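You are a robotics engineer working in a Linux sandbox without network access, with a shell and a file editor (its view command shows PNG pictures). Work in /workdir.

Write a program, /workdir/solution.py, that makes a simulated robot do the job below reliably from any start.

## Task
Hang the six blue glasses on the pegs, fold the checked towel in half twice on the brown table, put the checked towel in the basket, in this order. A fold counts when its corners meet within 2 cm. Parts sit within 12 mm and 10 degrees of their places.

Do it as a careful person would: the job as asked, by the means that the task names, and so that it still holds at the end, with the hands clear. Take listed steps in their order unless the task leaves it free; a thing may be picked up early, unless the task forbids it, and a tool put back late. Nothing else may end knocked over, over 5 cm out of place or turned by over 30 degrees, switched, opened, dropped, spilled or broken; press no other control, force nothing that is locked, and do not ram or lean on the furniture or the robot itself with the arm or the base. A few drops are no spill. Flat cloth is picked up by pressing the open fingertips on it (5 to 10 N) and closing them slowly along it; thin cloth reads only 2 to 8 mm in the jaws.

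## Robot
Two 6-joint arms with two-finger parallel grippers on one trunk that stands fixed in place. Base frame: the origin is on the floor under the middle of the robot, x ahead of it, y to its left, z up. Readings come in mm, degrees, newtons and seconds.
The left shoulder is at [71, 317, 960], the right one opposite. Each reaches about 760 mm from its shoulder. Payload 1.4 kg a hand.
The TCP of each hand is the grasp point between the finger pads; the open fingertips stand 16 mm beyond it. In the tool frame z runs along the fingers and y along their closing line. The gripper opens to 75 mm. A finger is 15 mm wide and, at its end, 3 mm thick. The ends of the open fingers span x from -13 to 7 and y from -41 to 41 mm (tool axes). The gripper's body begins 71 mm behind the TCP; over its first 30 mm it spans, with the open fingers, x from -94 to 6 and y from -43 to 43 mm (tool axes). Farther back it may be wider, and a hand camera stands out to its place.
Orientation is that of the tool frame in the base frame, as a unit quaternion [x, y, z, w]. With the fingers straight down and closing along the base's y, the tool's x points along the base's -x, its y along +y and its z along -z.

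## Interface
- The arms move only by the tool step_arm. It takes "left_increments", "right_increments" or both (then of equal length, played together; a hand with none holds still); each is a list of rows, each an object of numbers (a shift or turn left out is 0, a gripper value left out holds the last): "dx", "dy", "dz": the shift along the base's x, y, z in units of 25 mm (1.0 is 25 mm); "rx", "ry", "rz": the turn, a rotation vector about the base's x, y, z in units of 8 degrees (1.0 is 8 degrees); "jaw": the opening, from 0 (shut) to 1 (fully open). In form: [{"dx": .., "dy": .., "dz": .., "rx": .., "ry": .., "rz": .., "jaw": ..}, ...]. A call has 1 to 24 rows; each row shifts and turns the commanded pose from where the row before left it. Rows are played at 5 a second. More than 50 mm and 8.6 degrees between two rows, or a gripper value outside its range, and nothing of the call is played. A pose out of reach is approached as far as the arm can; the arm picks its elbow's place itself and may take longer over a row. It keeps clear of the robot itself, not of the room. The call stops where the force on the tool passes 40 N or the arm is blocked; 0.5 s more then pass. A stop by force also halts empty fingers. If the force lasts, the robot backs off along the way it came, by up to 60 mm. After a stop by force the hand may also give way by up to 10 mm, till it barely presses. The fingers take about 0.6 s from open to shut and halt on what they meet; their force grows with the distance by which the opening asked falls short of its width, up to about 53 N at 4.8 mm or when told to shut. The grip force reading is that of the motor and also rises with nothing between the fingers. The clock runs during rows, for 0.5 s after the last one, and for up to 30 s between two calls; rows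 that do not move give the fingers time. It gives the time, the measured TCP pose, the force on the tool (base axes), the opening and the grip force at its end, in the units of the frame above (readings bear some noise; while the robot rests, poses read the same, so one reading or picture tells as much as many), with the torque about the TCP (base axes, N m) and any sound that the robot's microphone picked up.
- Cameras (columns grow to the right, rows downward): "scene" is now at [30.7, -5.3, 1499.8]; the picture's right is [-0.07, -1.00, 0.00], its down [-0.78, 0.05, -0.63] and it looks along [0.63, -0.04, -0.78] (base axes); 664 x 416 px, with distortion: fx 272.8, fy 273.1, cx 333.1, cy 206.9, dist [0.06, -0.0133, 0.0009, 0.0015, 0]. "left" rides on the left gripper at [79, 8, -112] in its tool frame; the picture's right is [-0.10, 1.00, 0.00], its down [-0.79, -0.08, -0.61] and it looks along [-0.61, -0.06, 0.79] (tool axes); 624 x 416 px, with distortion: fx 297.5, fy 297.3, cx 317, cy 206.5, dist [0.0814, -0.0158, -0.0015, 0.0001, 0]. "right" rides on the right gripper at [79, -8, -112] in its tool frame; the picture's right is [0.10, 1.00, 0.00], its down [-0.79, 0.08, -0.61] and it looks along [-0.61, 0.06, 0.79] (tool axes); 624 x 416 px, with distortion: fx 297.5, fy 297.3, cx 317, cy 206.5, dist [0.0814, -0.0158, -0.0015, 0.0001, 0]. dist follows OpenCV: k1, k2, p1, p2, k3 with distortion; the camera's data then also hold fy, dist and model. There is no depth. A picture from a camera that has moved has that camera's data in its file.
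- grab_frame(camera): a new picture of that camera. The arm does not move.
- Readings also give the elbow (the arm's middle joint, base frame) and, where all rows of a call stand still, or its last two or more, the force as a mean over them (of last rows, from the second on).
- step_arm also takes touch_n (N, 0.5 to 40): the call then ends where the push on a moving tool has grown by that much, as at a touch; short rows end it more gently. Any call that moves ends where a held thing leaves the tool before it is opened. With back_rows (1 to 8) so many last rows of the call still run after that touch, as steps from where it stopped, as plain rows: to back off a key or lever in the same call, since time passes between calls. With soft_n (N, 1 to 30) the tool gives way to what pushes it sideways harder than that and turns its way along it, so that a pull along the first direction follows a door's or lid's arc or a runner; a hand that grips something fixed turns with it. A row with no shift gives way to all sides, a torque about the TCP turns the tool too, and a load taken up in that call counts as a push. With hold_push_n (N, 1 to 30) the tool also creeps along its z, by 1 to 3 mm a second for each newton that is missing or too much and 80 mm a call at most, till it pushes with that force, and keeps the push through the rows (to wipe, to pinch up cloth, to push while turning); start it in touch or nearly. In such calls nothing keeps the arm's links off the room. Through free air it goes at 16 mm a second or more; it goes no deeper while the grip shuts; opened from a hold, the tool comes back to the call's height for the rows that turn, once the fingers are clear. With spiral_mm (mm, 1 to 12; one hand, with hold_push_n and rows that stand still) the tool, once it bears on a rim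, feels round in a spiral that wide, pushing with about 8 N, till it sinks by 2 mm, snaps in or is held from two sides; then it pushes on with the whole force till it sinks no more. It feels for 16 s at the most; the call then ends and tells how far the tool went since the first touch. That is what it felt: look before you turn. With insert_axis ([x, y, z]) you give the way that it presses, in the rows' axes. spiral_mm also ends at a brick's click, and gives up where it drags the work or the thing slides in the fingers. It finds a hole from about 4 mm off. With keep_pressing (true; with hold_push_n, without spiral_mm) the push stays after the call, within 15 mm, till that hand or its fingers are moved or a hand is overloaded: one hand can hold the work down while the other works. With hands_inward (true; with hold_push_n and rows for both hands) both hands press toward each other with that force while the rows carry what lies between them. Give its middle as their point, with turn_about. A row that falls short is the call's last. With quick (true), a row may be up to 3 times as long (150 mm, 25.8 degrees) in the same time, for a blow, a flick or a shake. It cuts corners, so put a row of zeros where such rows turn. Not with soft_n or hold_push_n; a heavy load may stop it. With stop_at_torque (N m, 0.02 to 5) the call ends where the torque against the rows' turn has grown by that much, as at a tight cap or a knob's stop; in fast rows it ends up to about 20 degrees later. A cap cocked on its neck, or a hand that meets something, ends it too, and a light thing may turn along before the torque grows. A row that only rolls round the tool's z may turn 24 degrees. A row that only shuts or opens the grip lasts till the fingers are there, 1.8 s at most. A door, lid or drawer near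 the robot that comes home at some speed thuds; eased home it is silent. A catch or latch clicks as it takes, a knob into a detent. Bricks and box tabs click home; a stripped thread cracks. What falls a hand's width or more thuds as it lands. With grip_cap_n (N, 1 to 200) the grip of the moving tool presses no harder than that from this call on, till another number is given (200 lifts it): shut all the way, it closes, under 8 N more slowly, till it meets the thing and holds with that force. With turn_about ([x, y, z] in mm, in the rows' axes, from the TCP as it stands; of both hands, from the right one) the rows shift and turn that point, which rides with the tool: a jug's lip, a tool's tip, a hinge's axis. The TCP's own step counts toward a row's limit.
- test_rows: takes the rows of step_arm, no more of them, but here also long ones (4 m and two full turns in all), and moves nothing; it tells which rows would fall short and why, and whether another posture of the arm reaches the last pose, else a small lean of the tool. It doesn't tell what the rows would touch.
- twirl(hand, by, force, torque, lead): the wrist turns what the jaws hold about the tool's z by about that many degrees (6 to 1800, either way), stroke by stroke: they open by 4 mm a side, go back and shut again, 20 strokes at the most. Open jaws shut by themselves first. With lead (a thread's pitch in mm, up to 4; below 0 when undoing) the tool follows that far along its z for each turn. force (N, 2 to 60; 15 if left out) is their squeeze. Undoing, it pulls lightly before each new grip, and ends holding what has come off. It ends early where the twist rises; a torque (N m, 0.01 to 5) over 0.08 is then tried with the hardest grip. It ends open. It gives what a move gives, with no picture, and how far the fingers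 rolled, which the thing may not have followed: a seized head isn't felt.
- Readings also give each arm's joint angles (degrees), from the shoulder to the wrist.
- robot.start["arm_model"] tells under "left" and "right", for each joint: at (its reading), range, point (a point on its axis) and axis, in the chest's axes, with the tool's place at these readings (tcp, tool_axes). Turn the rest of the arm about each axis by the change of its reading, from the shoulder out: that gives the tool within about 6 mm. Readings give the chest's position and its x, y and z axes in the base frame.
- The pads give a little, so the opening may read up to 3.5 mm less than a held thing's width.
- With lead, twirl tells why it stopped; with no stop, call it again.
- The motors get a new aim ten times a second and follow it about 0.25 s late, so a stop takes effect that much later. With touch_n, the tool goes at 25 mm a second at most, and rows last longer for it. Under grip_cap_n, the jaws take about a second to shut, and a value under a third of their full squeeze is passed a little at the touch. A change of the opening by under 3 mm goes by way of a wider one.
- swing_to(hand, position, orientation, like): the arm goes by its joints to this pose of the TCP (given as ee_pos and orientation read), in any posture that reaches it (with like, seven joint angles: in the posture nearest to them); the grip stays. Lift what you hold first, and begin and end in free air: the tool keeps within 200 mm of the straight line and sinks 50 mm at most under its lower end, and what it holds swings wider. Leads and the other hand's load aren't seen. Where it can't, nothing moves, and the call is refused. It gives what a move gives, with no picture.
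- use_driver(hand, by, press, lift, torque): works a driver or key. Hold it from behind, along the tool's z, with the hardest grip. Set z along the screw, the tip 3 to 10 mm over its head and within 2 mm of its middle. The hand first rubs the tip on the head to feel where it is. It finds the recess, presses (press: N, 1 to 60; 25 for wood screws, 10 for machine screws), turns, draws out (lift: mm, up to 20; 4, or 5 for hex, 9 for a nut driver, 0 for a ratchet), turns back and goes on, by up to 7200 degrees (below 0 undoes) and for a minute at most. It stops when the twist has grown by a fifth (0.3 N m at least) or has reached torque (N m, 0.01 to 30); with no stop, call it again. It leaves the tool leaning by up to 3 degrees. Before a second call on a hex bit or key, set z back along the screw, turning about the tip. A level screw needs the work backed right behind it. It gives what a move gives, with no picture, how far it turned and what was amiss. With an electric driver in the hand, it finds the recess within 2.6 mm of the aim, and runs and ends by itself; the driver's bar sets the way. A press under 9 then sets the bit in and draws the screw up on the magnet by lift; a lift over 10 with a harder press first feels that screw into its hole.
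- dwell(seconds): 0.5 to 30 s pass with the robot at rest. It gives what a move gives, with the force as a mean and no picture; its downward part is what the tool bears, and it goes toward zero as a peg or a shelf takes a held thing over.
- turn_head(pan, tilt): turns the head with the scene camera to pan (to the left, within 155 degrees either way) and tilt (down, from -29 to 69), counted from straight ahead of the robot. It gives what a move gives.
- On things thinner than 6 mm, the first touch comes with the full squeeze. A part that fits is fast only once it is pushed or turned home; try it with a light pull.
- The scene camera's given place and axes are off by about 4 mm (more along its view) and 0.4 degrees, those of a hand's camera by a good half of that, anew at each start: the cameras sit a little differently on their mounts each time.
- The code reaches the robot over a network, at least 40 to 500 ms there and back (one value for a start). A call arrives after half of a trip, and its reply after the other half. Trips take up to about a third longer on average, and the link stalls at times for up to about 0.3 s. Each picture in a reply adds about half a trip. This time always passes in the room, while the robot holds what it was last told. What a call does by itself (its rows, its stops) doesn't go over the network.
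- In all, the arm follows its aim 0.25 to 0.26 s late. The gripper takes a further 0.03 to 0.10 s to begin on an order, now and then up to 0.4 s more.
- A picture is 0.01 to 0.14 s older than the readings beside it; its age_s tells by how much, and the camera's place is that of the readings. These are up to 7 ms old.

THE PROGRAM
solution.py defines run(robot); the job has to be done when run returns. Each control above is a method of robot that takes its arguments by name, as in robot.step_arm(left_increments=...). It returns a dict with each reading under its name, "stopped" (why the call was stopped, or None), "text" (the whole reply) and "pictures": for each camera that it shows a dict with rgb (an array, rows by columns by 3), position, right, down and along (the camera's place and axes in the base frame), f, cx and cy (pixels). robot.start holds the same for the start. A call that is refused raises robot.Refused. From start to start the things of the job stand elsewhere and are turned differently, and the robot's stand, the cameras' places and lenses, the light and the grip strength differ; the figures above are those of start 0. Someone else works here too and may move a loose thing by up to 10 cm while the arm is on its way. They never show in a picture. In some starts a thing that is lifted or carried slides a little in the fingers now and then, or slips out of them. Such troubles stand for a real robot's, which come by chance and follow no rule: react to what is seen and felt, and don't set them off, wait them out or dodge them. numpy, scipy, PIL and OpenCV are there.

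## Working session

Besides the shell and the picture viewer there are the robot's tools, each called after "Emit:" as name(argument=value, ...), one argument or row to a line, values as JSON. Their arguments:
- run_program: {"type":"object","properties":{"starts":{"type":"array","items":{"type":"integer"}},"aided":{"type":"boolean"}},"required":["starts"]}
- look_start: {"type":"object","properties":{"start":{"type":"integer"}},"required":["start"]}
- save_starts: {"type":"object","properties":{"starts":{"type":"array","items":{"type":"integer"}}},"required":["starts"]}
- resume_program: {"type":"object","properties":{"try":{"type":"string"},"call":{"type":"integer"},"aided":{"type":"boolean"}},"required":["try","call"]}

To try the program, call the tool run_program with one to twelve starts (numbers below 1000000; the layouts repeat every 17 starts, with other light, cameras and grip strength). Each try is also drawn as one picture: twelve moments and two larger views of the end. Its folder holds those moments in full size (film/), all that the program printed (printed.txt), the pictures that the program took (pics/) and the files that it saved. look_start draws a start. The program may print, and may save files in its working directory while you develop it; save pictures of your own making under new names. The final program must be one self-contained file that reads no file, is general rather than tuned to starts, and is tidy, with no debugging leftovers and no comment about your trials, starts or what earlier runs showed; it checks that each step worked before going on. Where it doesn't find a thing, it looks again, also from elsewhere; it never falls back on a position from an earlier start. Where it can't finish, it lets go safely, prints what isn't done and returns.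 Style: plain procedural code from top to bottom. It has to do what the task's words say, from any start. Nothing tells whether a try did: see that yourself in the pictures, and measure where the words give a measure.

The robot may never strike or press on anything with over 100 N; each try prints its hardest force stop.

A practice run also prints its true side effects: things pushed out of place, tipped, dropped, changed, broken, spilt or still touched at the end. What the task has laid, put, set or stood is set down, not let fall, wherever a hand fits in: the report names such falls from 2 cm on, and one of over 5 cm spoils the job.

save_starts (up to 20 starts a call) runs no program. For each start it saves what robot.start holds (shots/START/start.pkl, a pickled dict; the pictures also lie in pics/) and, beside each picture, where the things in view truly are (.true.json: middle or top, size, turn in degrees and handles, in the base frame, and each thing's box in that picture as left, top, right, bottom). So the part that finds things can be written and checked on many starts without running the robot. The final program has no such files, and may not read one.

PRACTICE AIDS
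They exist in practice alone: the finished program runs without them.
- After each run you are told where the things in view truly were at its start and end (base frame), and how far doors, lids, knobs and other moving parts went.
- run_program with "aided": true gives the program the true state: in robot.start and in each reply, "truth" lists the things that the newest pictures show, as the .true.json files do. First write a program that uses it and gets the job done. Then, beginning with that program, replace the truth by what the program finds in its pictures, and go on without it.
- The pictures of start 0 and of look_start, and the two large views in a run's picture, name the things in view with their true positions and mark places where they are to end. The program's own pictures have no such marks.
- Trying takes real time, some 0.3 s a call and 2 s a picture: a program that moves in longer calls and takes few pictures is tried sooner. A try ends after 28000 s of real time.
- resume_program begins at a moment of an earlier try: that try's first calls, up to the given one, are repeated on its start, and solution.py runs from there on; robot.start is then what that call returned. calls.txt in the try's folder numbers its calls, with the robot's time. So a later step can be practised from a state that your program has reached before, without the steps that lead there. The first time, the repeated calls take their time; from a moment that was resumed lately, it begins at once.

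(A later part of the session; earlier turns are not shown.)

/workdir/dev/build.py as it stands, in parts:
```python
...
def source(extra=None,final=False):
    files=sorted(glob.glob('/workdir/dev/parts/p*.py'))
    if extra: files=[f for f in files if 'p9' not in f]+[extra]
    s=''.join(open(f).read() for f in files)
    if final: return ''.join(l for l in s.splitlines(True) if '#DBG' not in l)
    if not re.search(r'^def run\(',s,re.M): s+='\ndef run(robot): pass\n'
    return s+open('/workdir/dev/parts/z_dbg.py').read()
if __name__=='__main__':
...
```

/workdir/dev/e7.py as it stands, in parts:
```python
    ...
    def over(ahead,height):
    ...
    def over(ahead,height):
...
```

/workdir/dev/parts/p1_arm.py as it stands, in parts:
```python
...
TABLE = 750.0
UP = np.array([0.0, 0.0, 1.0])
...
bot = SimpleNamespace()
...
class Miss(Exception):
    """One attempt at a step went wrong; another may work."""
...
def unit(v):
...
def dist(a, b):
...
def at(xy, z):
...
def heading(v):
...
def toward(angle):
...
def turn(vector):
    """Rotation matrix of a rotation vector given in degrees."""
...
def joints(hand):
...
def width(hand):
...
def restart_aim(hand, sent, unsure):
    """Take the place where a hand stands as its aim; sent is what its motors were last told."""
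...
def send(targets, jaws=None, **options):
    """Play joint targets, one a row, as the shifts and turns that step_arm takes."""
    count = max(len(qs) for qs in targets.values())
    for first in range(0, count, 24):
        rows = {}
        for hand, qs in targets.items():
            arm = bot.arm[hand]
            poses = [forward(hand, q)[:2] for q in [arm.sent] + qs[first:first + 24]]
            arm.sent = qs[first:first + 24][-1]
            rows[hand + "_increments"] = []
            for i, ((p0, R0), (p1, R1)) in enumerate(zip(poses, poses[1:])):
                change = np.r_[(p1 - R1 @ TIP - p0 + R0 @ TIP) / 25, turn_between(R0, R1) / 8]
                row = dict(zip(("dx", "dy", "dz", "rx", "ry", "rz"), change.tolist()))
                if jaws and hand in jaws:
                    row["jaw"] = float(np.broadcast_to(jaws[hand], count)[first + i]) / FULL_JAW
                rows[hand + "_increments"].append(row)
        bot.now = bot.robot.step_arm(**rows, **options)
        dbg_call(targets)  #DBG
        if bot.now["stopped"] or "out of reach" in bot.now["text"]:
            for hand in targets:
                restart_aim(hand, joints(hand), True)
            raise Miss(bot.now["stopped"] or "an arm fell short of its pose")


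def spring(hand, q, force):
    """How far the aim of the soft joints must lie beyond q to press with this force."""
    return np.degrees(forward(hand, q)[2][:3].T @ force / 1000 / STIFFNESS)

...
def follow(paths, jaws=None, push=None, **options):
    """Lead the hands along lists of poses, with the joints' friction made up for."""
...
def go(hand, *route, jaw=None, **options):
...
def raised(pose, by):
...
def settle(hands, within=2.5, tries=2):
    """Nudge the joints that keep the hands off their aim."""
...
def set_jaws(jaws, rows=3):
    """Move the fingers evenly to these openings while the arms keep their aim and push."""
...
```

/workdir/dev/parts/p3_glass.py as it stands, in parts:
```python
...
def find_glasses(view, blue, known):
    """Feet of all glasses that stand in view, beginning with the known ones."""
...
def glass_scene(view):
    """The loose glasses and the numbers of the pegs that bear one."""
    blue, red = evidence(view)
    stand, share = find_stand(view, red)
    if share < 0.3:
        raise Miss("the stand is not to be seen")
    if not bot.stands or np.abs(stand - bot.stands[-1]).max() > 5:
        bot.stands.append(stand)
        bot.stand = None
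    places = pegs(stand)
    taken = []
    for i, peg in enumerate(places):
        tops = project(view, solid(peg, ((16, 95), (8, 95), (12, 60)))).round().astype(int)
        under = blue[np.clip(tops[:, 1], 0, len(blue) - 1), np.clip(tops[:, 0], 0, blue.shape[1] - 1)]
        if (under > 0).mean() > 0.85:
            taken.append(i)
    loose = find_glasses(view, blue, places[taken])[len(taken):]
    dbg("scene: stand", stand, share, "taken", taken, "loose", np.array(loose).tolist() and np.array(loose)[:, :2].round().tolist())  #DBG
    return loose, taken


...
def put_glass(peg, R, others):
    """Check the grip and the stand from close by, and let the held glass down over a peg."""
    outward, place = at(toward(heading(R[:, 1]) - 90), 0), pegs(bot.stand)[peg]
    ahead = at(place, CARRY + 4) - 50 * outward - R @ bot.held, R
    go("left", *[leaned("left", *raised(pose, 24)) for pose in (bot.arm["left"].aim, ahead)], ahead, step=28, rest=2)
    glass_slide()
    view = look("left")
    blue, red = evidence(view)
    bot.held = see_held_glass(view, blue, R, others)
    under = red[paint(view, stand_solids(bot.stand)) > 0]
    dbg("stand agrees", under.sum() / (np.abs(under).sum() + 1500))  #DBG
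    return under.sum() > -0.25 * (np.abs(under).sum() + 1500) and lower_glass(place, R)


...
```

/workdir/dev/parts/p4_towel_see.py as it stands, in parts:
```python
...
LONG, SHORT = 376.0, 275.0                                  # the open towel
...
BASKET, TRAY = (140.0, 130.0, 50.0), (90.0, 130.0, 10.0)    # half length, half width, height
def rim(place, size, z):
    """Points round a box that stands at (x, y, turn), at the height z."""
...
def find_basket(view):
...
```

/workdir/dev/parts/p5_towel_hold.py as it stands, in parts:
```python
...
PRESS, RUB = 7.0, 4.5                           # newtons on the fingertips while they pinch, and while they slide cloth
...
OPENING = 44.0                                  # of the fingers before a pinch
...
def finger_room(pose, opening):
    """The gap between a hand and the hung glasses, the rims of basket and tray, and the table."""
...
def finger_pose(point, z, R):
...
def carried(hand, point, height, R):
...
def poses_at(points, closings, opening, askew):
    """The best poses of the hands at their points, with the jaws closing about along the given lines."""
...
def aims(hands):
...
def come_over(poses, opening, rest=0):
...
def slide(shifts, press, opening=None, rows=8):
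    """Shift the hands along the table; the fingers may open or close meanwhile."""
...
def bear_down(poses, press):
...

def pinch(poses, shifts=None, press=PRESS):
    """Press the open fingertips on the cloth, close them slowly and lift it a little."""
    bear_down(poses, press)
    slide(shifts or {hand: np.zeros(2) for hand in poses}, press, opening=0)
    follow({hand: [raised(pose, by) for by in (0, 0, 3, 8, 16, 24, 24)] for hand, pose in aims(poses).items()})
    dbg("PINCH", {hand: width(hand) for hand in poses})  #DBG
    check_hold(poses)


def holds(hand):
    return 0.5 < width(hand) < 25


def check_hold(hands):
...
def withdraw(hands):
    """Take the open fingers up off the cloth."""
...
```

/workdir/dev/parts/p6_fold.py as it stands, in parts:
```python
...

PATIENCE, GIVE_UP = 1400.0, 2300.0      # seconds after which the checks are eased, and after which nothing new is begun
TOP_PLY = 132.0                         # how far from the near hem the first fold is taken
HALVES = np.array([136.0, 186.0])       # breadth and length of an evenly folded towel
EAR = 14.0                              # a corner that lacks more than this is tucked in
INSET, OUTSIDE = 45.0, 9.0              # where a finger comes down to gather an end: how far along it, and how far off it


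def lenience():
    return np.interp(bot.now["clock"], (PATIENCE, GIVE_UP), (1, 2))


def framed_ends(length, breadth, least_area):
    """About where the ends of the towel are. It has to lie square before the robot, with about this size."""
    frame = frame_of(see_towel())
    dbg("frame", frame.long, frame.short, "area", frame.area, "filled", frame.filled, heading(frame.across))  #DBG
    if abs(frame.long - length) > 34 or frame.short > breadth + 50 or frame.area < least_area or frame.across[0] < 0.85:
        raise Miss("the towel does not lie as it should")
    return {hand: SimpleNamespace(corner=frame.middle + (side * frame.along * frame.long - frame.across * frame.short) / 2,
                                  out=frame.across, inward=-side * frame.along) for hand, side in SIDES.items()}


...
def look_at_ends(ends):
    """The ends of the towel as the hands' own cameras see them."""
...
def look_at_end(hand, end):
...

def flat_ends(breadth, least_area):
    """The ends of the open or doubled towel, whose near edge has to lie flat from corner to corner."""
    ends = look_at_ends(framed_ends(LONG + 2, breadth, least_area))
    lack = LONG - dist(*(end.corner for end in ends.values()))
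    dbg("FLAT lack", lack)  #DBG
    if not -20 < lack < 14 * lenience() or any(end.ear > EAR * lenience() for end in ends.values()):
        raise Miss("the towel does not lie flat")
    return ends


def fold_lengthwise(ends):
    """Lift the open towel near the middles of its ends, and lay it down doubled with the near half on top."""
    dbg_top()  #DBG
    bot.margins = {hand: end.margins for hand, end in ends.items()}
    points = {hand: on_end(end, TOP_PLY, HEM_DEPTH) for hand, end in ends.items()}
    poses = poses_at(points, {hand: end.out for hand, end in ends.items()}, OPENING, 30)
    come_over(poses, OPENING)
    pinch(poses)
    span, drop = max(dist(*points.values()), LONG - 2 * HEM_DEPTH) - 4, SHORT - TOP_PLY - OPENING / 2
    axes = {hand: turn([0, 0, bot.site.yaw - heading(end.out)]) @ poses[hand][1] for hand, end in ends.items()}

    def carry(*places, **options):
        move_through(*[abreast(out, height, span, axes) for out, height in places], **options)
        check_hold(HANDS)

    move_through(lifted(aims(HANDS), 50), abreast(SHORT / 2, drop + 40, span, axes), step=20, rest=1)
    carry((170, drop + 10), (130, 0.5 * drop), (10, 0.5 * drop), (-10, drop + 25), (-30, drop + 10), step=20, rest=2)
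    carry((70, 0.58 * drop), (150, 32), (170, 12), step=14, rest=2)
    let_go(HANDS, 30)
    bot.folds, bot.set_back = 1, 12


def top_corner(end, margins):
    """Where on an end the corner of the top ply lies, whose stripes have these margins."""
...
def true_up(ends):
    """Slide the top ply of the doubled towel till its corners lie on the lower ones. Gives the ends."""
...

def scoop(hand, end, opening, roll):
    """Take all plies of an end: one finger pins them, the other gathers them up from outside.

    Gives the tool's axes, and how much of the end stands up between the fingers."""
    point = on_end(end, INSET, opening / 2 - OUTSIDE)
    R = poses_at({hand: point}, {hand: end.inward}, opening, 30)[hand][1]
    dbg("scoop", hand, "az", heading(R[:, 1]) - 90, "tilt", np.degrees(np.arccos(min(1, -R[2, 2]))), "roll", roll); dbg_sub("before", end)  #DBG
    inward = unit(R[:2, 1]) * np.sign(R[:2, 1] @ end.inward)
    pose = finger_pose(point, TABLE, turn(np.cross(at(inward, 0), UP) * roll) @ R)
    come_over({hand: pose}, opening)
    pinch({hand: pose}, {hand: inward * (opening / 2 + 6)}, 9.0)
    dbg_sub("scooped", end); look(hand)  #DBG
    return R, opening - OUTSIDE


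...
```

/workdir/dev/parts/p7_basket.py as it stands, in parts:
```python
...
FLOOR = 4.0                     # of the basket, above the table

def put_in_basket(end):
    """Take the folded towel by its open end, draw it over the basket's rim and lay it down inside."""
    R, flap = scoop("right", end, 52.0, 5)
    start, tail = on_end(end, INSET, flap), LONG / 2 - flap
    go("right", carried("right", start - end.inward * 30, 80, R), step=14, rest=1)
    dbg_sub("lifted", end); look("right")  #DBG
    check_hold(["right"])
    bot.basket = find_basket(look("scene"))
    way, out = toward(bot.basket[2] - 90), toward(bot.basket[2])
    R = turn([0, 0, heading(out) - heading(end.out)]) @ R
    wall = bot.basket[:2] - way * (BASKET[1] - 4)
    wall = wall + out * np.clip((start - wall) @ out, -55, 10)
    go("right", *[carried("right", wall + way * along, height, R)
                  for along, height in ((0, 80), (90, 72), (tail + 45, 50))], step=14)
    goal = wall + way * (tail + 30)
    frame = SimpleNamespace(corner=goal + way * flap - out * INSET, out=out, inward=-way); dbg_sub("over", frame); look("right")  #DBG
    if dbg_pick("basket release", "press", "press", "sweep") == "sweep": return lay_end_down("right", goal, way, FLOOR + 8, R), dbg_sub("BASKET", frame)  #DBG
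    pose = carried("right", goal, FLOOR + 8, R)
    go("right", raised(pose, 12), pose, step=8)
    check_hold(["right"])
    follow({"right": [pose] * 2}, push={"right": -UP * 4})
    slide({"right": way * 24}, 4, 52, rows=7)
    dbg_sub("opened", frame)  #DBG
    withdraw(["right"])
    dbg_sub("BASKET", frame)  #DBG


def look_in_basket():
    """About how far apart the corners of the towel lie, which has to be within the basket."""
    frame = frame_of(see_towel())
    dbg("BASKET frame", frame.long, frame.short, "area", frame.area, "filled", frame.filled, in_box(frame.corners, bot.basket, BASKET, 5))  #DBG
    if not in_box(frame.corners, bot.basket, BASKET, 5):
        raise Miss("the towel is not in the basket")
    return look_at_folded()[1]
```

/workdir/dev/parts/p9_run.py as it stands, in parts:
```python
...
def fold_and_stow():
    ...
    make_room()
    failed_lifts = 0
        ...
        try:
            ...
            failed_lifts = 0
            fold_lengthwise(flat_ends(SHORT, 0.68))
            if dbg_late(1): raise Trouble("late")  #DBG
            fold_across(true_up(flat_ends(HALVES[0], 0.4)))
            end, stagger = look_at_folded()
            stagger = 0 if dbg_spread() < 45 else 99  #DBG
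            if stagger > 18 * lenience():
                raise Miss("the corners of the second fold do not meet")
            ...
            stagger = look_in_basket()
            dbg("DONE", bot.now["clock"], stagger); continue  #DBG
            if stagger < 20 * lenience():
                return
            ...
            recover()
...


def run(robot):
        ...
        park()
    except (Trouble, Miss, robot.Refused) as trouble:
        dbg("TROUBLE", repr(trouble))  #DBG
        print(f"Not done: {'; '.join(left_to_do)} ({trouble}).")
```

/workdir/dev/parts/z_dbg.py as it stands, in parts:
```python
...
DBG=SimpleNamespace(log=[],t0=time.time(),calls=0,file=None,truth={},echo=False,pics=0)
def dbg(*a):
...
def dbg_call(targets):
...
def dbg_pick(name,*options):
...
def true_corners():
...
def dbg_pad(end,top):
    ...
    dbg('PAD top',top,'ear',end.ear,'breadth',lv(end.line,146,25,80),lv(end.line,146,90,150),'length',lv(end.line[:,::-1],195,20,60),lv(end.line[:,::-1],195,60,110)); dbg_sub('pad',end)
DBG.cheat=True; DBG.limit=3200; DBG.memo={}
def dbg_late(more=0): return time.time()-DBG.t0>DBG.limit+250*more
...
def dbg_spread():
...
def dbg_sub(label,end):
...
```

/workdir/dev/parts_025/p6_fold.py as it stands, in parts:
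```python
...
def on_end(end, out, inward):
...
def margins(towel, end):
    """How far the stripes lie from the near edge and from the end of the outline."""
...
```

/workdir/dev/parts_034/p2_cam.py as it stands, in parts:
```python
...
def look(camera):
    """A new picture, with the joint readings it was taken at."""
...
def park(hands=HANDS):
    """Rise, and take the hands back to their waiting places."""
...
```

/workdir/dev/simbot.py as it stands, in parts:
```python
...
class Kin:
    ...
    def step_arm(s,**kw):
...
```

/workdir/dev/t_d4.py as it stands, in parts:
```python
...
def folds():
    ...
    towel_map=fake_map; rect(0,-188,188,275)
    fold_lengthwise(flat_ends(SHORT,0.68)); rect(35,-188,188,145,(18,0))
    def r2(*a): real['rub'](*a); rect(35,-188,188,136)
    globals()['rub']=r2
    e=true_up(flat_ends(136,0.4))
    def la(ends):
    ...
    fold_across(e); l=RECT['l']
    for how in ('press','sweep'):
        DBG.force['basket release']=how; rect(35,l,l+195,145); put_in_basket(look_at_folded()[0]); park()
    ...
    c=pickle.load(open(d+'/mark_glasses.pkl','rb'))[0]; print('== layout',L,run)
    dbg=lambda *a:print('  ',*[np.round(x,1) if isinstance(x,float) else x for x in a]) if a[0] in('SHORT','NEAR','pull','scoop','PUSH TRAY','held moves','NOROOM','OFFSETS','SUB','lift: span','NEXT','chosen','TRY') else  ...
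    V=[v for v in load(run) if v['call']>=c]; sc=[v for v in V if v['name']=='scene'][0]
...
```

View /workdir/dev/m1.png

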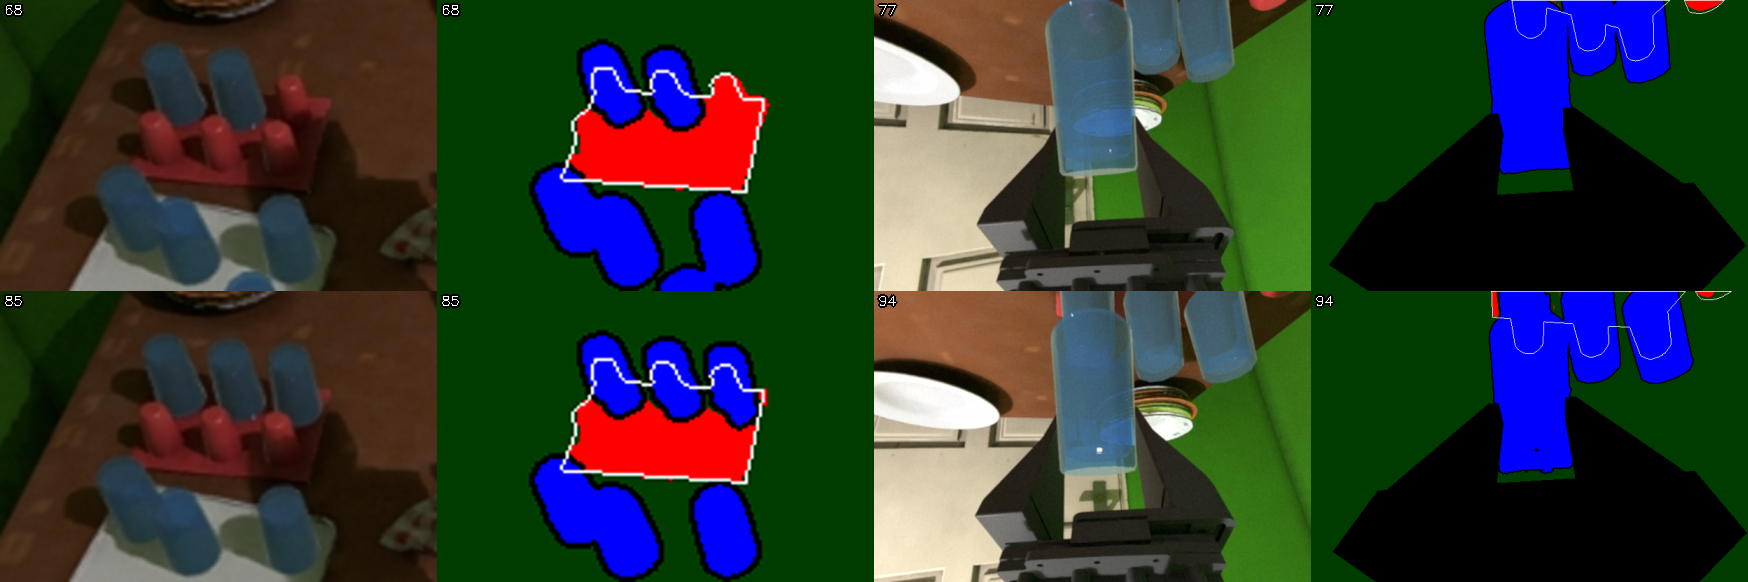

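```bash
cd /workdir/dev; cp -r parts parts_035; cat > ed36.py <<'E'
import re
def sub(f,a,b,n=1):
    s=open('parts/'+f).read(); assert s.count(a)>=1,(f,a); assert n!=1 or s.count(a)==1,(f,a,s.count(a)); open('parts/'+f,'w').write(s.replace(a,b))
def between(f,a,b,new):
    s=open('parts/'+f).read(); i=s.index(a); j=s.index(b,i) if b else len(s); open('parts/'+f,'w').write(s[:i]+new+s[j:])
sub('p3_glass.py','''    loose = find_glasses(view, blue, places[taken])[len(taken):]
''','''    loose = []
    for foot in find_glasses(view, blue, places[taken])[len(taken):]:
        peg = int(np.linalg.norm(places - foot, axis=1).argmin())
        if dist(places[peg], foot) < 30 and peg not in taken:
            taken.append(peg)
        else:
            loose.append(foot)
''')
sub('p3_glass.py','(np.abs(under).sum() + 1500) and lower','(np.abs(under).sum() + 3000) and lower')
sub('p1_arm.py','''        bot.now = bot.robot.step_arm(**rows, **options)
        dbg_call(targets)  #DBG
        if bot.now["stopped"] or "out of reach" in bot.now["text"]:
            for hand in targets:
                restart_aim(hand, joints(hand), True)
            raise Miss(bot.now["stopped"] or "an arm fell short of its pose")
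''','''        try:
            bot.now = bot.robot.step_arm(**rows, **options)
            dbg_call(targets)  #DBG
            fault = bot.now["stopped"] or ("out of reach" in bot.now["text"] and "an arm fell short of its pose")
        except bot.robot.Refused as refusal:
            fault = f"a move was refused: {refusal}"
        if fault:
            for hand in targets:
                restart_aim(hand, joints(hand), True)
            raise Miss(fault)
''')
between('p5_towel_hold.py','def pinch(poses','def holds(','''def pinch(poses, shifts=None):
    """Press the open fingertips on the cloth, close them slowly and lift it a little."""
    bear_down(poses, PRESS)
    slide(shifts or {hand: np.zeros(2) for hand in poses}, PRESS, opening=0)
    lift_off(poses)


def lift_off(hands):
    follow({hand: [raised(pose, by) for by in (0, 0, 3, 8, 16, 24, 24)] for hand, pose in aims(hands).items()})
    dbg("PINCH", {hand: width(hand) for hand in hands})  #DBG
    check_hold(hands)


''')
between('p6_fold.py','PATIENCE, GIVE_UP','def framed_ends','''PATIENCE, GIVE_UP = 1400.0, 2300.0      # seconds after which the checks are eased, and after which nothing new is begun
TOP_PLY = 136.0                         # how far from the near hem the first fold is taken
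HALVES = np.array([136.0, 186.0])       # breadth and length of an evenly folded towel
INSET, OUTSIDE = 45.0, 9.0              # where a finger comes down to gather an end: how far along it, and how far off it


def lenience():
    return np.interp(bot.now["clock"], (PATIENCE, GIVE_UP), (1, 2))


''')
between('p6_fold.py','def flat_ends','def fold_lengthwise','''def flat_ends(breadth, least_area, slack):
    """The ends of the open or doubled towel, whose near edge has to lie flat from corner to corner within slack."""
    ends = look_at_ends(framed_ends(LONG + 2, breadth, least_area))
    lack = LONG - dist(*(end.corner for end in ends.values()))
    dbg("FLAT lack", lack)  #DBG
    if max(abs(lack), *(end.ear for end in ends.values())) > slack * lenience():
        raise Miss("the towel does not lie flat")
    return ends


''')
between('p6_fold.py','def scoop(',None,'''def scoop(hand, end, opening, thick):
    """Take all plies of an end: one finger pins them, the other gathers them up from outside.

    The hand rolls as it closes, so that the outer finger stays on the table, lower than the other by thick.
    Gives the tool's axes, and how much of the end stands up between the fingers."""
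    point = on_end(end, INSET, opening / 2 - OUTSIDE)
    R = poses_at({hand: point}, {hand: end.inward}, opening, 30)[hand][1]
    dbg("scoop", hand, "az", heading(R[:, 1]) - 90, "tilt", np.degrees(np.arccos(min(1, -R[2, 2]))), "thick", thick); dbg_sub("before", end)  #DBG
    inward = unit(R[:2, 1]) * np.sign(R[:2, 1] @ end.inward)
    gaps = np.r_[np.linspace(opening, 0, 10), 0]
    poses = [finger_pose(point + inward * 0.62 * (opening - gap), TABLE,
                         turn(np.cross(at(inward, 0), UP) * np.degrees(thick / max(gap, 22))) @ R) for gap in gaps]
    come_over({hand: poses[0]}, opening)
    bear_down({hand: poses[0]}, 9.0)
    follow({hand: poses[1:]}, push={hand: -UP * 9.0}, jaws={hand: gaps[1:]})
    lift_off([hand])
    dbg_sub("scooped", end)  #DBG
    return R, opening - OUTSIDE


def smooth_down(hand, end, floor, R):
    """Rise off an end that was let go of, stroke its corner down flat and pat it."""
    stroke = [carried(hand, on_end(end, out, inward), floor + height, R)
              for out, inward, height in ((28, 66, 62), (28, 62, 20), (20, 32, 14), (16, 15, 9))]
    go(hand, *[raised(bot.arm[hand].aim, by) for by in (25, 48)], step=18)
    dbg_sub("released", end)  #DBG
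    if min(finger_room(pose, 0) for pose in stroke) > 0:
        go(hand, stroke[0], step=25, jaw=0, rest=2)
        go(hand, *stroke[1:], step=10)
        follow({hand: stroke[-1:] * 3}, push={hand: -UP * RUB})
    else: dbg("NO SMOOTH")  #DBG
    withdraw([hand])
    dbg_sub("smoothed", end)  #DBG


def sweep_down(hand, point, outward, R):
    """Let go of an end that stands up between the fingers, and sweep it over."""
    go(hand, carried(hand, point, 29, R), step=15, rest=2)
    settle([hand], within=3, tries=1)
    go(hand, carried(hand, point, 15, R), step=6, rest=1)
    check_hold([hand])
    set_jaws({hand: 22})
    sweep = next((by for by in (50, 42, 34) if finger_room(carried(hand, point + outward * by, 15, R), 22) > 2), 26)
    go(hand, carried(hand, point + outward * sweep, 15, R), step=7, rest=1)


def fold_across(ends):
    """Take the left end of the doubled towel, draw the towel clear of the basket, and lay that end on the right one.

    Gives the right end as it lay before."""
    park(["right"])
    source, target = ends["left"], ends["right"]
    R, flap = scoop("left", source, OPENING, 2.4)
    start = on_end(source, INSET, flap)
    gap = np.linalg.norm(rim(bot.basket, BASKET, 0)[:, :2] - on_end(target, INSET, 0), axis=1).min()
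    pull = np.clip(max(68 - gap, -150 - target.corner[1]), 20, 130)
    while pull > 20 and finger_room(carried("left", start - source.inward * pull, 26, R), 0) < 8:
        pull -= 10
    start = start - source.inward * pull
    dbg("pull", pull, "gap", gap)  #DBG
    go("left", carried("left", start, 26, R), step=12, rest=2)
    check_hold(["left"])
    target.corner = target.corner + target.inward * pull
    target = look_at_end("right", target)
    park(["right"])
    R = turn([0, 0, heading(target.out) - heading(source.out)]) @ R
    goal = on_end(target, INSET - 3, flap + 12)
    goal = on_end(target, INSET - 3, flap + dbg_pick("goal", 8, 16))  #DBG
    dbg_sub("pulled", target)  #DBG
    go("left", *[carried("left", start + (goal - start) * share, height, R)
                 for share, height in ((0.22, 75), (0.5, 125), (0.85, 78))], step=15)
    sweep_down("left", goal, -target.inward, R)
    smooth_down("left", target, 0, R)
    bot.folds = 2
    return target


def look_at_folded():
    """The open end of the twice folded towel, and about how far apart its corners lie."""
    end = look_at_end("right", framed_ends(LONG / 2 + 12, HALVES[0], 0.2)["right"])
    top = top_corner(end, bot.margins["left"] * (-1, 1) + (SHORT, 0))
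    dbg_pad(end, top)  #DBG
    return end, max(np.linalg.norm(top), 1.4 * end.ear)
''')
between('p7_basket.py','def put_in_basket','def look_in_basket','''def set_down(end, flap, floor, R):
    """Press the held end down where it is to lie, open the fingers outward and smooth it."""
    pose = carried("right", on_end(end, INSET, flap), floor + 8, R)
    go("right", raised(pose, 12), pose, step=8)
    check_hold(["right"])
    follow({"right": [pose] * 2}, push={"right": -UP * 4})
    slide({"right": -end.inward * 22}, 4, 48, rows=7)
    smooth_down("right", end, floor, R)


def put_in_basket(end):
    """Take the folded towel by its open end, draw it over the basket's rim and lay it down inside."""
    thick = 6.0
    end, thick = dbg_trials(end)  #DBG
    R, flap = scoop("right", end, 56.0, thick)
    start, tail = on_end(end, INSET, flap), LONG / 2 - flap
    go("right", carried("right", start - end.inward * 30, 80, R), step=14, rest=1)
    dbg_sub("lifted", end)  #DBG
    check_hold(["right"])
    bot.basket = find_basket(look("scene"))
    way, out = toward(bot.basket[2] - 90), toward(bot.basket[2])
    R = turn([0, 0, heading(out) - heading(end.out)]) @ R
    wall = bot.basket[:2] - way * (BASKET[1] - 4)
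    wall = wall + out * np.clip((start - wall) @ out, -55, 10)
    go("right", *[carried("right", wall + way * along, height, R)
                  for along, height in ((0, 80), (90, 72), (tail + 45, 50))], step=14)
    dbg_sub("over", end)  #DBG
    set_down(SimpleNamespace(corner=wall + way * (LONG / 2 + 30) - out * INSET, out=out, inward=-way), flap, FLOOR, R)
    dbg_sub("BASKET", end)  #DBG


''')
sub('p9_run.py','flat_ends(SHORT, 0.68))','flat_ends(SHORT, 0.68, 14))')
sub('p9_run.py','''            fold_across(true_up(flat_ends(HALVES[0], 0.4)))
            end, stagger = look_at_folded()
            stagger = 0 if dbg_spread() < 45 else 99  #DBG
''','''            below = fold_across(true_up(flat_ends(HALVES[0], 0.4, 13)))
            end, stagger = look_at_folded()
            dbg("OVERHANG", (below.corner - end.corner) @ np.c_[below.out, below.inward])  #DBG
            if true_corners() is not None: stagger = 0 if dbg_spread() < 50 else 99  #DBG
''')
sub('p9_run.py','''            dbg("DONE", bot.now["clock"], stagger); continue  #DBG
''','''            dbg("DONE", bot.now["clock"], stagger)  #DBG
            if true_corners() is not None: continue  #DBG
''')
sub('p9_run.py','except (Trouble, Miss, robot.Refused) as trouble:','except (Trouble, Miss, robot.Refused) as trouble:\n        with suppress(Miss, robot.Refused):\n            park()')
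open('parts/z_dbg.py','a').write('''def dbg_trials(end):
    pick=lambda:dbg_pick('thick',4.0,6.0,8.5)
    for k in range(2):
        if true_corners() is None or dbg_late(2) or dbg_spread()>42: break
        R,flap=scoop('right',end,56.0,pick()); start=on_end(end,INSET,flap)
        go('right',carried('right',start+end.inward*18,42,R),carried('right',start+end.inward*50,58,R),step=12,rest=2)
        dbg_sub('ARC',end); look('right')
        go('right',carried('right',start+end.inward*18,42,R),step=12)
        set_down(end,flap,0,R)
        end=look_at_end('right',end); top=top_corner(end,bot.margins['left']*(-1,1)+(SHORT,0)); dbg_pad(end,top)
    park(['right'])
    return end,pick()
''')
E
python3 ed36.py && python3 build.py && sed -i "s/fold_lengthwise(flat_ends(SHORT,0.68))/fold_lengthwise(flat_ends(SHORT,0.68,14))/; s/flat_ends(136,0.4)/flat_ends(136,0.4,13)/; s/for how in ('press','sweep')/for how in ('press',)/; s/'NEXT','chosen','TRY')/'NO SMOOTH')/" t_d4.py && (time python3 t_d4.py folds 2>&1 | cut -c1-140 | grep -v "lift: span" | head -130)
```

```text
== layout 16 014_start135
   PUSH TRAY 19.7 -89.2
   scoop left az 0.0 tilt 0.0 thick 2.4
   pull 48.0 gap 44.0
   scoop right az 0.0 tilt 0.0 thick 6.0
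cpu 5.7 robot 232
== layout 14 014_start133
   scoop left az 0.0 tilt 0.0 thick 2.4
   pull 52.0 gap 50.4
   scoop right az 0.0 tilt 0.0 thick 8.5
cpu 5.6 robot 215
== layout 13 014_start132
   scoop left az 0.0 tilt 0.0 thick 2.4
   pull 84.0 gap 64.8
   scoop right az 0.0 tilt 0.0 thick 8.5
cpu 5.7 robot 218
== layout 12 014_start131
   scoop left az 0.0 tilt 0.0 thick 2.4
   pull 48.0 gap 34.8
   scoop right az 0.0 tilt 0.0 thick 4.0
cpu 5.9 robot 213
== layout 11 014_start130
   PUSH TRAY 21.3 85.7
   scoop left az 0.0 tilt 0.0 thick 2.4
   pull 43.3 gap 24.7
   scoop right az 0.0 tilt 0.0 thick 4.0
cpu 5.7 robot 217
== layout 7 014_start126
   scoop left az 0.0 tilt 0.0 thick 2.4
   pull 60.0 gap 56.2
   scoop right az 0.0 tilt 0.0 thick 6.0
cpu 5.7 robot 217
== layout 6 014_start125
   scoop left az 0.0 tilt 0.0 thick 2.4
   pull 51.0 gap 45.6
   scoop right az 0.0 tilt 0.0 thick 6.0
cpu 5.7 robot 218
== layout 4 014_start123
   scoop left az 0.0 tilt 0.0 thick 2.4
   pull 104.0 gap 24.6
   scoop right az 0.0 tilt 0.0 thick 8.5
cpu 5.6 robot 218
== layout 2 014_start121
   scoop left az 0.0 tilt 0.0 thick 2.4
   pull 64.0 gap 61.1
   scoop right az 0.0 tilt 0.0 thick 4.0
cpu 5.4 robot 217
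== layout 1 014_start120
   scoop left az 0.0 tilt 0.0 thick 2.4
   pull 46.5 gap 21.5
   scoop right az 0.0 tilt 0.0 thick 6.0
cpu 5.5 robot 217
== layout 0 014_start119
   scoop left az 0.0 tilt 0.0 thick 2.4
   pull 20.0 gap 83.0
   scoop right az 0.0 tilt 0.0 thick 6.0
cpu 5.9 robot 217
== layout 9 013_start111
   PUSH TRAY 28 -93.2
   scoop left az 0.0 tilt 0.0 thick 2.4
   pull 57.8 gap 10.2
   scoop right az 0.0 tilt 0.0 thick 8.5
cpu 5.5 robot 233
== layout 8 013_start110
   scoop left az 0.0 tilt 0.0 thick 2.4
   pull 24.3 gap 43.7
   scoop right az 0.0 tilt 0.0 thick 4.0
cpu 5.5 robot 218
== layout 10 011_start78
   PUSH TRAY 28 -85.9
   scoop left az 34.0 tilt 22.0 thick 2.4
   pull 26.5 gap 41.5
   scoop right az 4.0 tilt 0.0 thick 8.5
cpu 6.0 robot 233
== layout 15 010_start66
   PUSH TRAY 28 -85.6
   NOROOM {'left': array([428. , 236.5])} {'left': 0} [455.5 393.9   4.6] [ 549.3 -275.    -9.6]
MISS there is no room for the hands ['<module>', 'folds', 'fold_across', 'scoop', 'poses_at']
cpu 2.5 robot 75
== layout 5 010_start56
   scoop left az 0.0 tilt 0.0 thick 2.4
   pull 22.3 gap 45.7
   scoop right az 0.0 tilt 0.0 thick 8.5
cpu 5.3 robot 215
== layout 3 010_start54
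   scoop left az 4.0 tilt 0.0 thick 2.4
   pull 20.0 gap 69.8
   scoop right az 4.0 tilt 0.0 thick 4.0
cpu 5.7 robot 216
real	1m43.171s
user	1m54.637s
sys	0m0.620s
```

```bash
cd /workdir/dev; sed -i 's/DBG.limit=3200/DBG.limit=3250/' parts/z_dbg.py; python3 build.py; grep -c dbg ../solution.py
```

```text
96
```

Emit:
run_program(
  starts=[175,176,177,178,179,180,181,182,183,184,185,186],
  aided=true,
)

```text
start 175: the program ran to its end; ended at 1195 s after 570 calls; force stops 0; side effects: none; picture: runs/036_start175/film.png
truly, at the start (base frame, mm): blue glass middle [493.0, 536.0, 801.0], turned -87.0 degrees; blue glass middle [497.0, 449.0, 801.0], turned -87.0 degrees; blue glass middle [502.0, 361.0, 801.0], turned -87.0 degrees; blue glass middle [403.0, 532.0, 801.0], turned -87.0 degrees; blue glass middle [408.0, 444.0, 801.0], turned -87.0 degrees; blue glass middle [412.0, 356.0, 801.0], turned -87.0 degrees; checked towel middle [521.0, 118.0, 774.0], its own corners [[510.0, 139.0, 751.0], [525.0, 23.0, 763.0], [530.0, 114.0, 813.0], [509.0, 256.0, 751.0]], 21% lying open; brown table top [695.0, -144.0, 750.0], turned -90.0 degrees; towel basket top [541.0, -297.0, 754.0], turned -89.0 degrees; draining tray middle [452.0, 446.0, 755.0], turned -87.0 degrees
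truly, at the end (base frame, mm): blue glass middle [613.0, 532.0, 805.0], turned -156.0 degrees; blue glass middle [610.0, 386.0, 805.0], turned -77.0 degrees; blue glass middle [611.0, 456.0, 805.0], turned -79.0 degrees; blue glass middle [683.0, 532.0, 805.0], turned -89.0 degrees; blue glass middle [685.0, 456.0, 805.0], turned -55.0 degrees; blue glass middle [686.0, 384.0, 805.0], turned -69.0 degrees; checked towel middle [502.0, 10.0, 755.0], its own corners [[569.0, -131.0, 765.0], [625.0, 145.0, 757.0], [370.0, 191.0, 751.0], [401.0, -153.0, 754.0]], 76% lying open; brown table top [695.0, -144.0, 750.0], turned -90.0 degrees; towel basket top [529.0, -344.0, 754.0], turned -96.0 degrees; draining tray middle [452.0, 446.0, 755.0], turned -87.0 degrees; basket middle [529.0, -344.0, 775.0], turned -96.0 degrees
Not done: folding the towel and putting it in the basket (late).

start 176: the program ran to its end; ended at 1109 s after 554 calls; force stops 0; side effects: none; picture: runs/036_start176/film.png
truly, at the start (base frame, mm): 
truly, at the end (base frame, mm): blue glass middle [609.0, 434.0, 805.0], turned -70.0 degrees; blue glass middle [609.0, 290.0, 805.0], turned -77.0 degrees; blue glass middle [610.0, 357.0, 805.0], turned -93.0 degrees; blue glass middle [684.0, 430.0, 805.0], turned -56.0 degrees; blue glass middle [685.0, 358.0, 805.0], turned -44.0 degrees; blue glass middle [687.0, 287.0, 805.0], turned -66.0 degrees; checked towel middle [526.0, 25.0, 755.0], its own corners [[625.0, -42.0, 762.0], [355.0, -74.0, 760.0], [371.0, 185.0, 751.0], [622.0, 97.0, 754.0]], 75% lying open; brown table top [695.0, -244.0, 750.0], turned -90.0 degrees; towel basket top [557.0, -391.0, 754.0], turned -105.0 degrees; draining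 tray middle [455.0, 360.0, 755.0], turned -90.0 degrees; basket middle [557.0, -391.0, 775.0], turned -105.0 degrees
Not done: folding the towel and putting it in the basket (late).

start 177: the program ran to its end; ended at 986 s after 524 calls; force stops 0; side effects: none; picture: runs/036_start177/film.png
truly, at the start (base frame, mm): 
truly, at the end (base frame, mm): blue glass middle [614.0, 431.0, 805.0], turned -70.0 degrees; blue glass middle [613.0, 293.0, 805.0], turned -82.0 degrees; blue glass middle [612.0, 357.0, 805.0], turned -80.0 degrees; blue glass middle [690.0, 432.0, 805.0], turned -85.0 degrees; blue glass middle [690.0, 358.0, 805.0], turned -55.0 degrees; blue glass middle [689.0, 285.0, 805.0], turned -64.0 degrees; checked towel middle [467.0, -21.0, 753.0], its own corners [[426.0, 174.0, 752.0], [407.0, -203.0, 753.0], [405.0, -215.0, 756.0], [394.0, 151.0, 751.0]], 52% lying open; brown table top [695.0, -244.0, 750.0], turned -90.0 degrees; towel basket top [525.0, -400.0, 754.0], turned -94.0 degrees; draining tray middle [455.0, 360.0, 755.0], turned -90.0 degrees; basket middle [525.0, -400.0, 775.0], turned -94.0 degrees
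Not done: folding the towel and putting it in the basket (late).

start 178: the program ran to its end; ended at 945 s after 489 calls; force stops 0; side effects: none; picture: runs/036_start178/film.png
truly, at the start (base frame, mm): 
truly, at the end (base frame, mm): blue glass middle [515.0, 579.0, 805.0], turned -120.0 degrees; blue glass middle [516.0, 506.0, 805.0], turned -101.0 degrees; blue glass middle [515.0, 433.0, 805.0], turned -66.0 degrees; blue glass middle [589.0, 506.0, 805.0], turned -78.0 degrees; blue glass middle [589.0, 580.0, 805.0], turned -116.0 degrees; blue glass middle [590.0, 435.0, 805.0], turned -83.0 degrees; checked towel middle [504.0, -17.0, 759.0], its own corners [[348.0, -122.0, 753.0], [452.0, 171.0, 751.0], [690.0, 78.0, 756.0], [537.0, -137.0, 785.0]], 71% lying open; brown table top [595.0, -94.0, 750.0], turned -90.0 degrees; towel basket top [373.0, -264.0, 754.0], turned -91.0 degrees; draining tray middle [355.0, 498.0, 755.0], turned -95.0 degrees; basket middle [373.0, -264.0, 775.0], turned -91.0 degrees; tumbler middle [560.0, -475.0, 796.0], turned -90.0 degrees; glass stand middle [550.0, 510.0, 787.0], turned -90.0 degrees; tumbler middle [572.0, -568.0, 796.0], turned -90.0 degrees
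Not done: folding the towel and putting it in the basket (late).

start 179: the program ran to its end; ended at 1029 s after 543 calls; force stops 0; side effects: none; picture: runs/036_start179/film.png
truly, at the start (base frame, mm): 
truly, at the end (base frame, mm): blue glass middle [467.0, 485.0, 805.0], turned -101.0 degrees; blue glass middle [466.0, 410.0, 805.0], turned -93.0 degrees; blue glass middle [462.0, 336.0, 805.0], turned -42.0 degrees; blue glass middle [541.0, 479.0, 805.0], turned -113.0 degrees; blue glass middle [541.0, 411.0, 805.0], turned -80.0 degrees; blue glass middle [541.0, 335.0, 805.0], turned -12.0 degrees; checked towel middle [462.0, 23.0, 759.0], its own corners [[345.0, -148.0, 757.0], [392.0, 66.0, 751.0], [521.0, 93.0, 791.0], [515.0, -123.0, 753.0]], 54% lying open; brown table top [546.0, -193.0, 750.0], turned -90.0 degrees; towel basket top [369.0, -314.0, 754.0], turned -102.0 degrees; draining tray middle [306.0, 407.0, 755.0], turned -95.0 degrees; basket middle [369.0, -314.0, 775.0], turned -102.0 degrees; glass stand middle [500.0, 410.0, 787.0], turned -90.0 degrees; tumbler middle [510.0, -575.0, 796.0], turned -90.0 degrees; tumbler middle [522.0, -668.0, 796.0], turned -90.0 degrees
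Not done: folding the towel and putting it in the basket (late).

start 180: the program ran to its end; ended at 927 s after 435 calls; force stops 0; side effects: none; picture: runs/036_start180/film.png
truly, at the start (base frame, mm): blue glass middle [491.0, 435.0, 801.0], turned -86.0 degrees; blue glass middle [497.0, 347.0, 801.0], turned -86.0 degrees; blue glass middle [503.0, 260.0, 801.0], turned -86.0 degrees; blue glass middle [401.0, 429.0, 801.0], turned -86.0 degrees; blue glass middle [407.0, 341.0, 801.0], turned -86.0 degrees; blue glass middle [413.0, 254.0, 801.0], turned -86.0 degrees; checked towel middle [521.0, 18.0, 774.0], its own corners [[510.0, 39.0, 751.0], [524.0, -77.0, 763.0], [530.0, 14.0, 813.0], [509.0, 156.0, 751.0]], 21% lying open; brown table top [695.0, -244.0, 750.0], turned -90.0 degrees; towel basket top [529.0, -326.0, 754.0], turned -68.0 degrees; draining tray middle [452.0, 344.0, 755.0], turned -86.0 degrees
truly, at the end (base frame, mm): blue glass middle [613.0, 433.0, 805.0], turned -78.0 degrees; blue glass middle [615.0, 356.0, 805.0], turned -34.0 degrees; blue glass middle [611.0, 285.0, 805.0], turned -36.0 degrees; blue glass middle [690.0, 434.0, 805.0], turned -96.0 degrees; blue glass middle [688.0, 356.0, 805.0], turned -50.0 degrees; blue glass middle [688.0, 283.0, 805.0], turned -61.0 degrees; checked towel middle [510.0, 37.0, 755.0], its own corners [[582.0, 170.0, 773.0], [585.0, -156.0, 765.0], [365.0, -125.0, 756.0], [430.0, 213.0, 751.0]], 71% lying open; brown table top [695.0, -244.0, 750.0], turned -90.0 degrees; towel basket top [488.0, -362.0, 754.0], turned -61.0 degrees; draining tray middle [455.0, 366.0, 755.0], turned -87.0 degrees; basket middle [488.0, -362.0, 775.0], turned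 -61.0 degrees
Not done: folding the towel and putting it in the basket (late).

start 181: the program ran to its end; ended at 1085 s after 554 calls; force stops 0; side effects: none; picture: runs/036_start181/film.png
truly, at the start (base frame, mm): 
truly, at the end (base frame, mm): blue glass middle [518.0, 509.0, 805.0], turned -86.0 degrees; blue glass middle [513.0, 582.0, 805.0], turned -113.0 degrees; blue glass middle [515.0, 433.0, 805.0], turned -60.0 degrees; blue glass middle [590.0, 579.0, 805.0], turned -123.0 degrees; blue glass middle [590.0, 506.0, 805.0], turned -98.0 degrees; blue glass middle [590.0, 435.0, 805.0], turned -69.0 degrees; checked towel middle [380.0, -219.0, 759.0], its own corners [[314.0, -303.0, 755.0], [313.0, -303.0, 767.0], [309.0, -288.0, 777.0], [305.0, -294.0, 755.0]], 25% lying open; brown table top [595.0, -94.0, 750.0], turned -90.0 degrees; towel basket top [424.0, -213.0, 754.0], turned -105.0 degrees; draining tray middle [359.0, 496.0, 755.0], turned -94.0 degrees; basket middle [424.0, -213.0, 775.0], turned -105.0 degrees; tumbler middle [560.0, -475.0, 796.0], turned -90.0 degrees; glass stand middle [550.0, 510.0, 787.0], turned -90.0 degrees; tumbler middle [572.0, -568.0, 796.0], turned -90.0 degrees
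Not done: folding the towel and putting it in the basket (late).

start 182: the program ran to its end; ended at 1060 s after 547 calls; force stops 0; side effects: none; picture: runs/036_start182/film.png
truly, at the start (base frame, mm): 
truly, at the end (base frame, mm): blue glass middle [511.0, 436.0, 805.0], turned -119.0 degrees; blue glass middle [513.0, 363.0, 805.0], turned -18.0 degrees; blue glass middle [512.0, 284.0, 805.0], turned -41.0 degrees; blue glass middle [584.0, 428.0, 805.0], turned -118.0 degrees; blue glass middle [587.0, 358.0, 805.0], turned -6.0 degrees; blue glass middle [586.0, 289.0, 805.0], turned -131.0 degrees; checked towel middle [417.0, -10.0, 754.0], its own corners [[361.0, -199.0, 751.0], [366.0, 177.0, 751.0], [360.0, 179.0, 751.0], [359.0, -194.0, 752.0]], 50% lying open; brown table top [596.0, -243.0, 750.0], turned -90.0 degrees; towel basket top [407.0, -375.0, 754.0], turned -95.0 degrees; basket middle [407.0, -375.0, 775.0], turned -95.0 degrees; draining tray middle [359.0, 355.0, 755.0], turned -90.0 degrees; glass stand middle [550.0, 360.0, 787.0], turned -90.0 degrees; tumbler middle [560.0, -625.0, 796.0], turned -90.0 degrees
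Not done: folding the towel and putting it in the basket (late).

start 183: the program ran to its end; ended at 1104 s after 542 calls; force stops 0; side effects: none; picture: runs/036_start183/film.png
truly, at the start (base frame, mm): 
truly, at the end (base frame, mm): blue glass middle [613.0, 383.0, 805.0], turned -82.0 degrees; blue glass middle [615.0, 308.0, 805.0], turned -51.0 degrees; blue glass middle [613.0, 243.0, 805.0], turned -55.0 degrees; blue glass middle [687.0, 378.0, 805.0], turned -99.0 degrees; blue glass middle [685.0, 306.0, 805.0], turned -53.0 degrees; blue glass middle [686.0, 239.0, 805.0], turned -52.0 degrees; checked towel middle [520.0, -14.0, 758.0], its own corners [[505.0, 160.0, 751.0], [385.0, -147.0, 751.0], [615.0, -113.0, 753.0], [555.0, 140.0, 764.0]], 60% lying open; brown table top [695.0, -294.0, 750.0], turned -90.0 degrees; towel basket top [512.0, -413.0, 754.0], turned -77.0 degrees; draining tray middle [455.0, 310.0, 755.0], turned -90.0 degrees; basket middle [512.0, -413.0, 775.0], turned -77.0 degrees
Not done: folding the towel and putting it in the basket (late).

start 184: the program ran to its end; ended at 956 s after 475 calls; force stops 0; side effects: none; picture: runs/036_start184/film.png
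truly, at the start (base frame, mm): 
truly, at the end (base frame, mm): blue glass middle [516.0, 437.0, 805.0], turned -109.0 degrees; blue glass middle [518.0, 363.0, 805.0], turned -18.0 degrees; blue glass middle [516.0, 287.0, 805.0], turned -41.0 degrees; blue glass middle [588.0, 427.0, 805.0], turned -118.0 degrees; blue glass middle [591.0, 359.0, 805.0], turned -5.0 degrees; blue glass middle [591.0, 288.0, 805.0], turned -39.0 degrees; checked towel middle [429.0, -24.0, 753.0], its own corners [[377.0, 173.0, 751.0], [365.0, -200.0, 751.0], [393.0, -212.0, 768.0], [358.0, 150.0, 751.0]], 51% lying open; brown table top [595.0, -244.0, 750.0], turned -90.0 degrees; towel basket top [422.0, -387.0, 754.0], turned -96.0 degrees; draining tray middle [358.0, 350.0, 755.0], turned -92.0 degrees; basket middle [422.0, -387.0, 775.0], turned -96.0 degrees; glass stand middle [550.0, 360.0, 787.0], turned -90.0 degrees; tumbler middle [560.0, -625.0, 796.0], turned -90.0 degrees
Not done: folding the towel and putting it in the basket (late).

start 185: the program ran to its end; ended at 947 s after 501 calls; force stops 0; side effects: none; picture: runs/036_start185/film.png
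truly, at the start (base frame, mm): 
truly, at the end (base frame, mm): blue glass middle [613.0, 482.0, 805.0], turned -76.0 degrees; blue glass middle [614.0, 338.0, 805.0], turned -74.0 degrees; blue glass middle [612.0, 408.0, 805.0], turned -63.0 degrees; blue glass middle [688.0, 478.0, 805.0], turned -84.0 degrees; blue glass middle [689.0, 407.0, 805.0], turned -49.0 degrees; blue glass middle [688.0, 337.0, 805.0], turned -61.0 degrees; checked towel middle [484.0, 37.0, 754.0], its own corners [[557.0, 220.0, 759.0], [596.0, -88.0, 762.0], [356.0, -127.0, 767.0], [371.0, 216.0, 763.0]], 79% lying open; brown table top [695.0, -194.0, 750.0], turned -90.0 degrees; towel basket top [502.0, -340.0, 754.0], turned -107.0 degrees; draining tray middle [459.0, 415.0, 755.0], turned -85.0 degrees; basket middle [502.0, -340.0, 775.0], turned -107.0 degrees
Not done: folding the towel and putting it in the basket (late).

start 186: the program ran to its end; ended at 1138 s after 528 calls; force stops 1, the hardest at 40 N; side effects: none; picture: runs/036_start186/film.png
truly, at the start (base frame, mm): 
truly, at the end (base frame, mm): blue glass middle [565.0, 432.0, 805.0], turned -23.0 degrees; blue glass middle [565.0, 357.0, 805.0], turned -23.0 degrees; blue glass middle [566.0, 285.0, 805.0], turned -54.0 degrees; blue glass middle [635.0, 430.0, 805.0], turned -100.0 degrees; blue glass middle [639.0, 356.0, 805.0], turned -51.0 degrees; blue glass middle [637.0, 285.0, 805.0], turned -48.0 degrees; checked towel middle [457.0, -369.0, 762.0], its own corners [[381.0, -471.0, 758.0], [391.0, -432.0, 757.0], [395.0, -449.0, 755.0], [398.0, -433.0, 763.0]], 24% lying open; brown table top [645.0, -244.0, 750.0], turned -90.0 degrees; towel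 basket top [493.0, -391.0, 754.0], turned -115.0 degrees; draining tray middle [410.0, 343.0, 755.0], turned -90.0 degrees; basket middle [493.0, -391.0, 775.0], turned -115.0 degrees; glass stand middle [600.0, 360.0, 787.0], turned -90.0 degrees
Not done: folding the towel and putting it in the basket (late).
```

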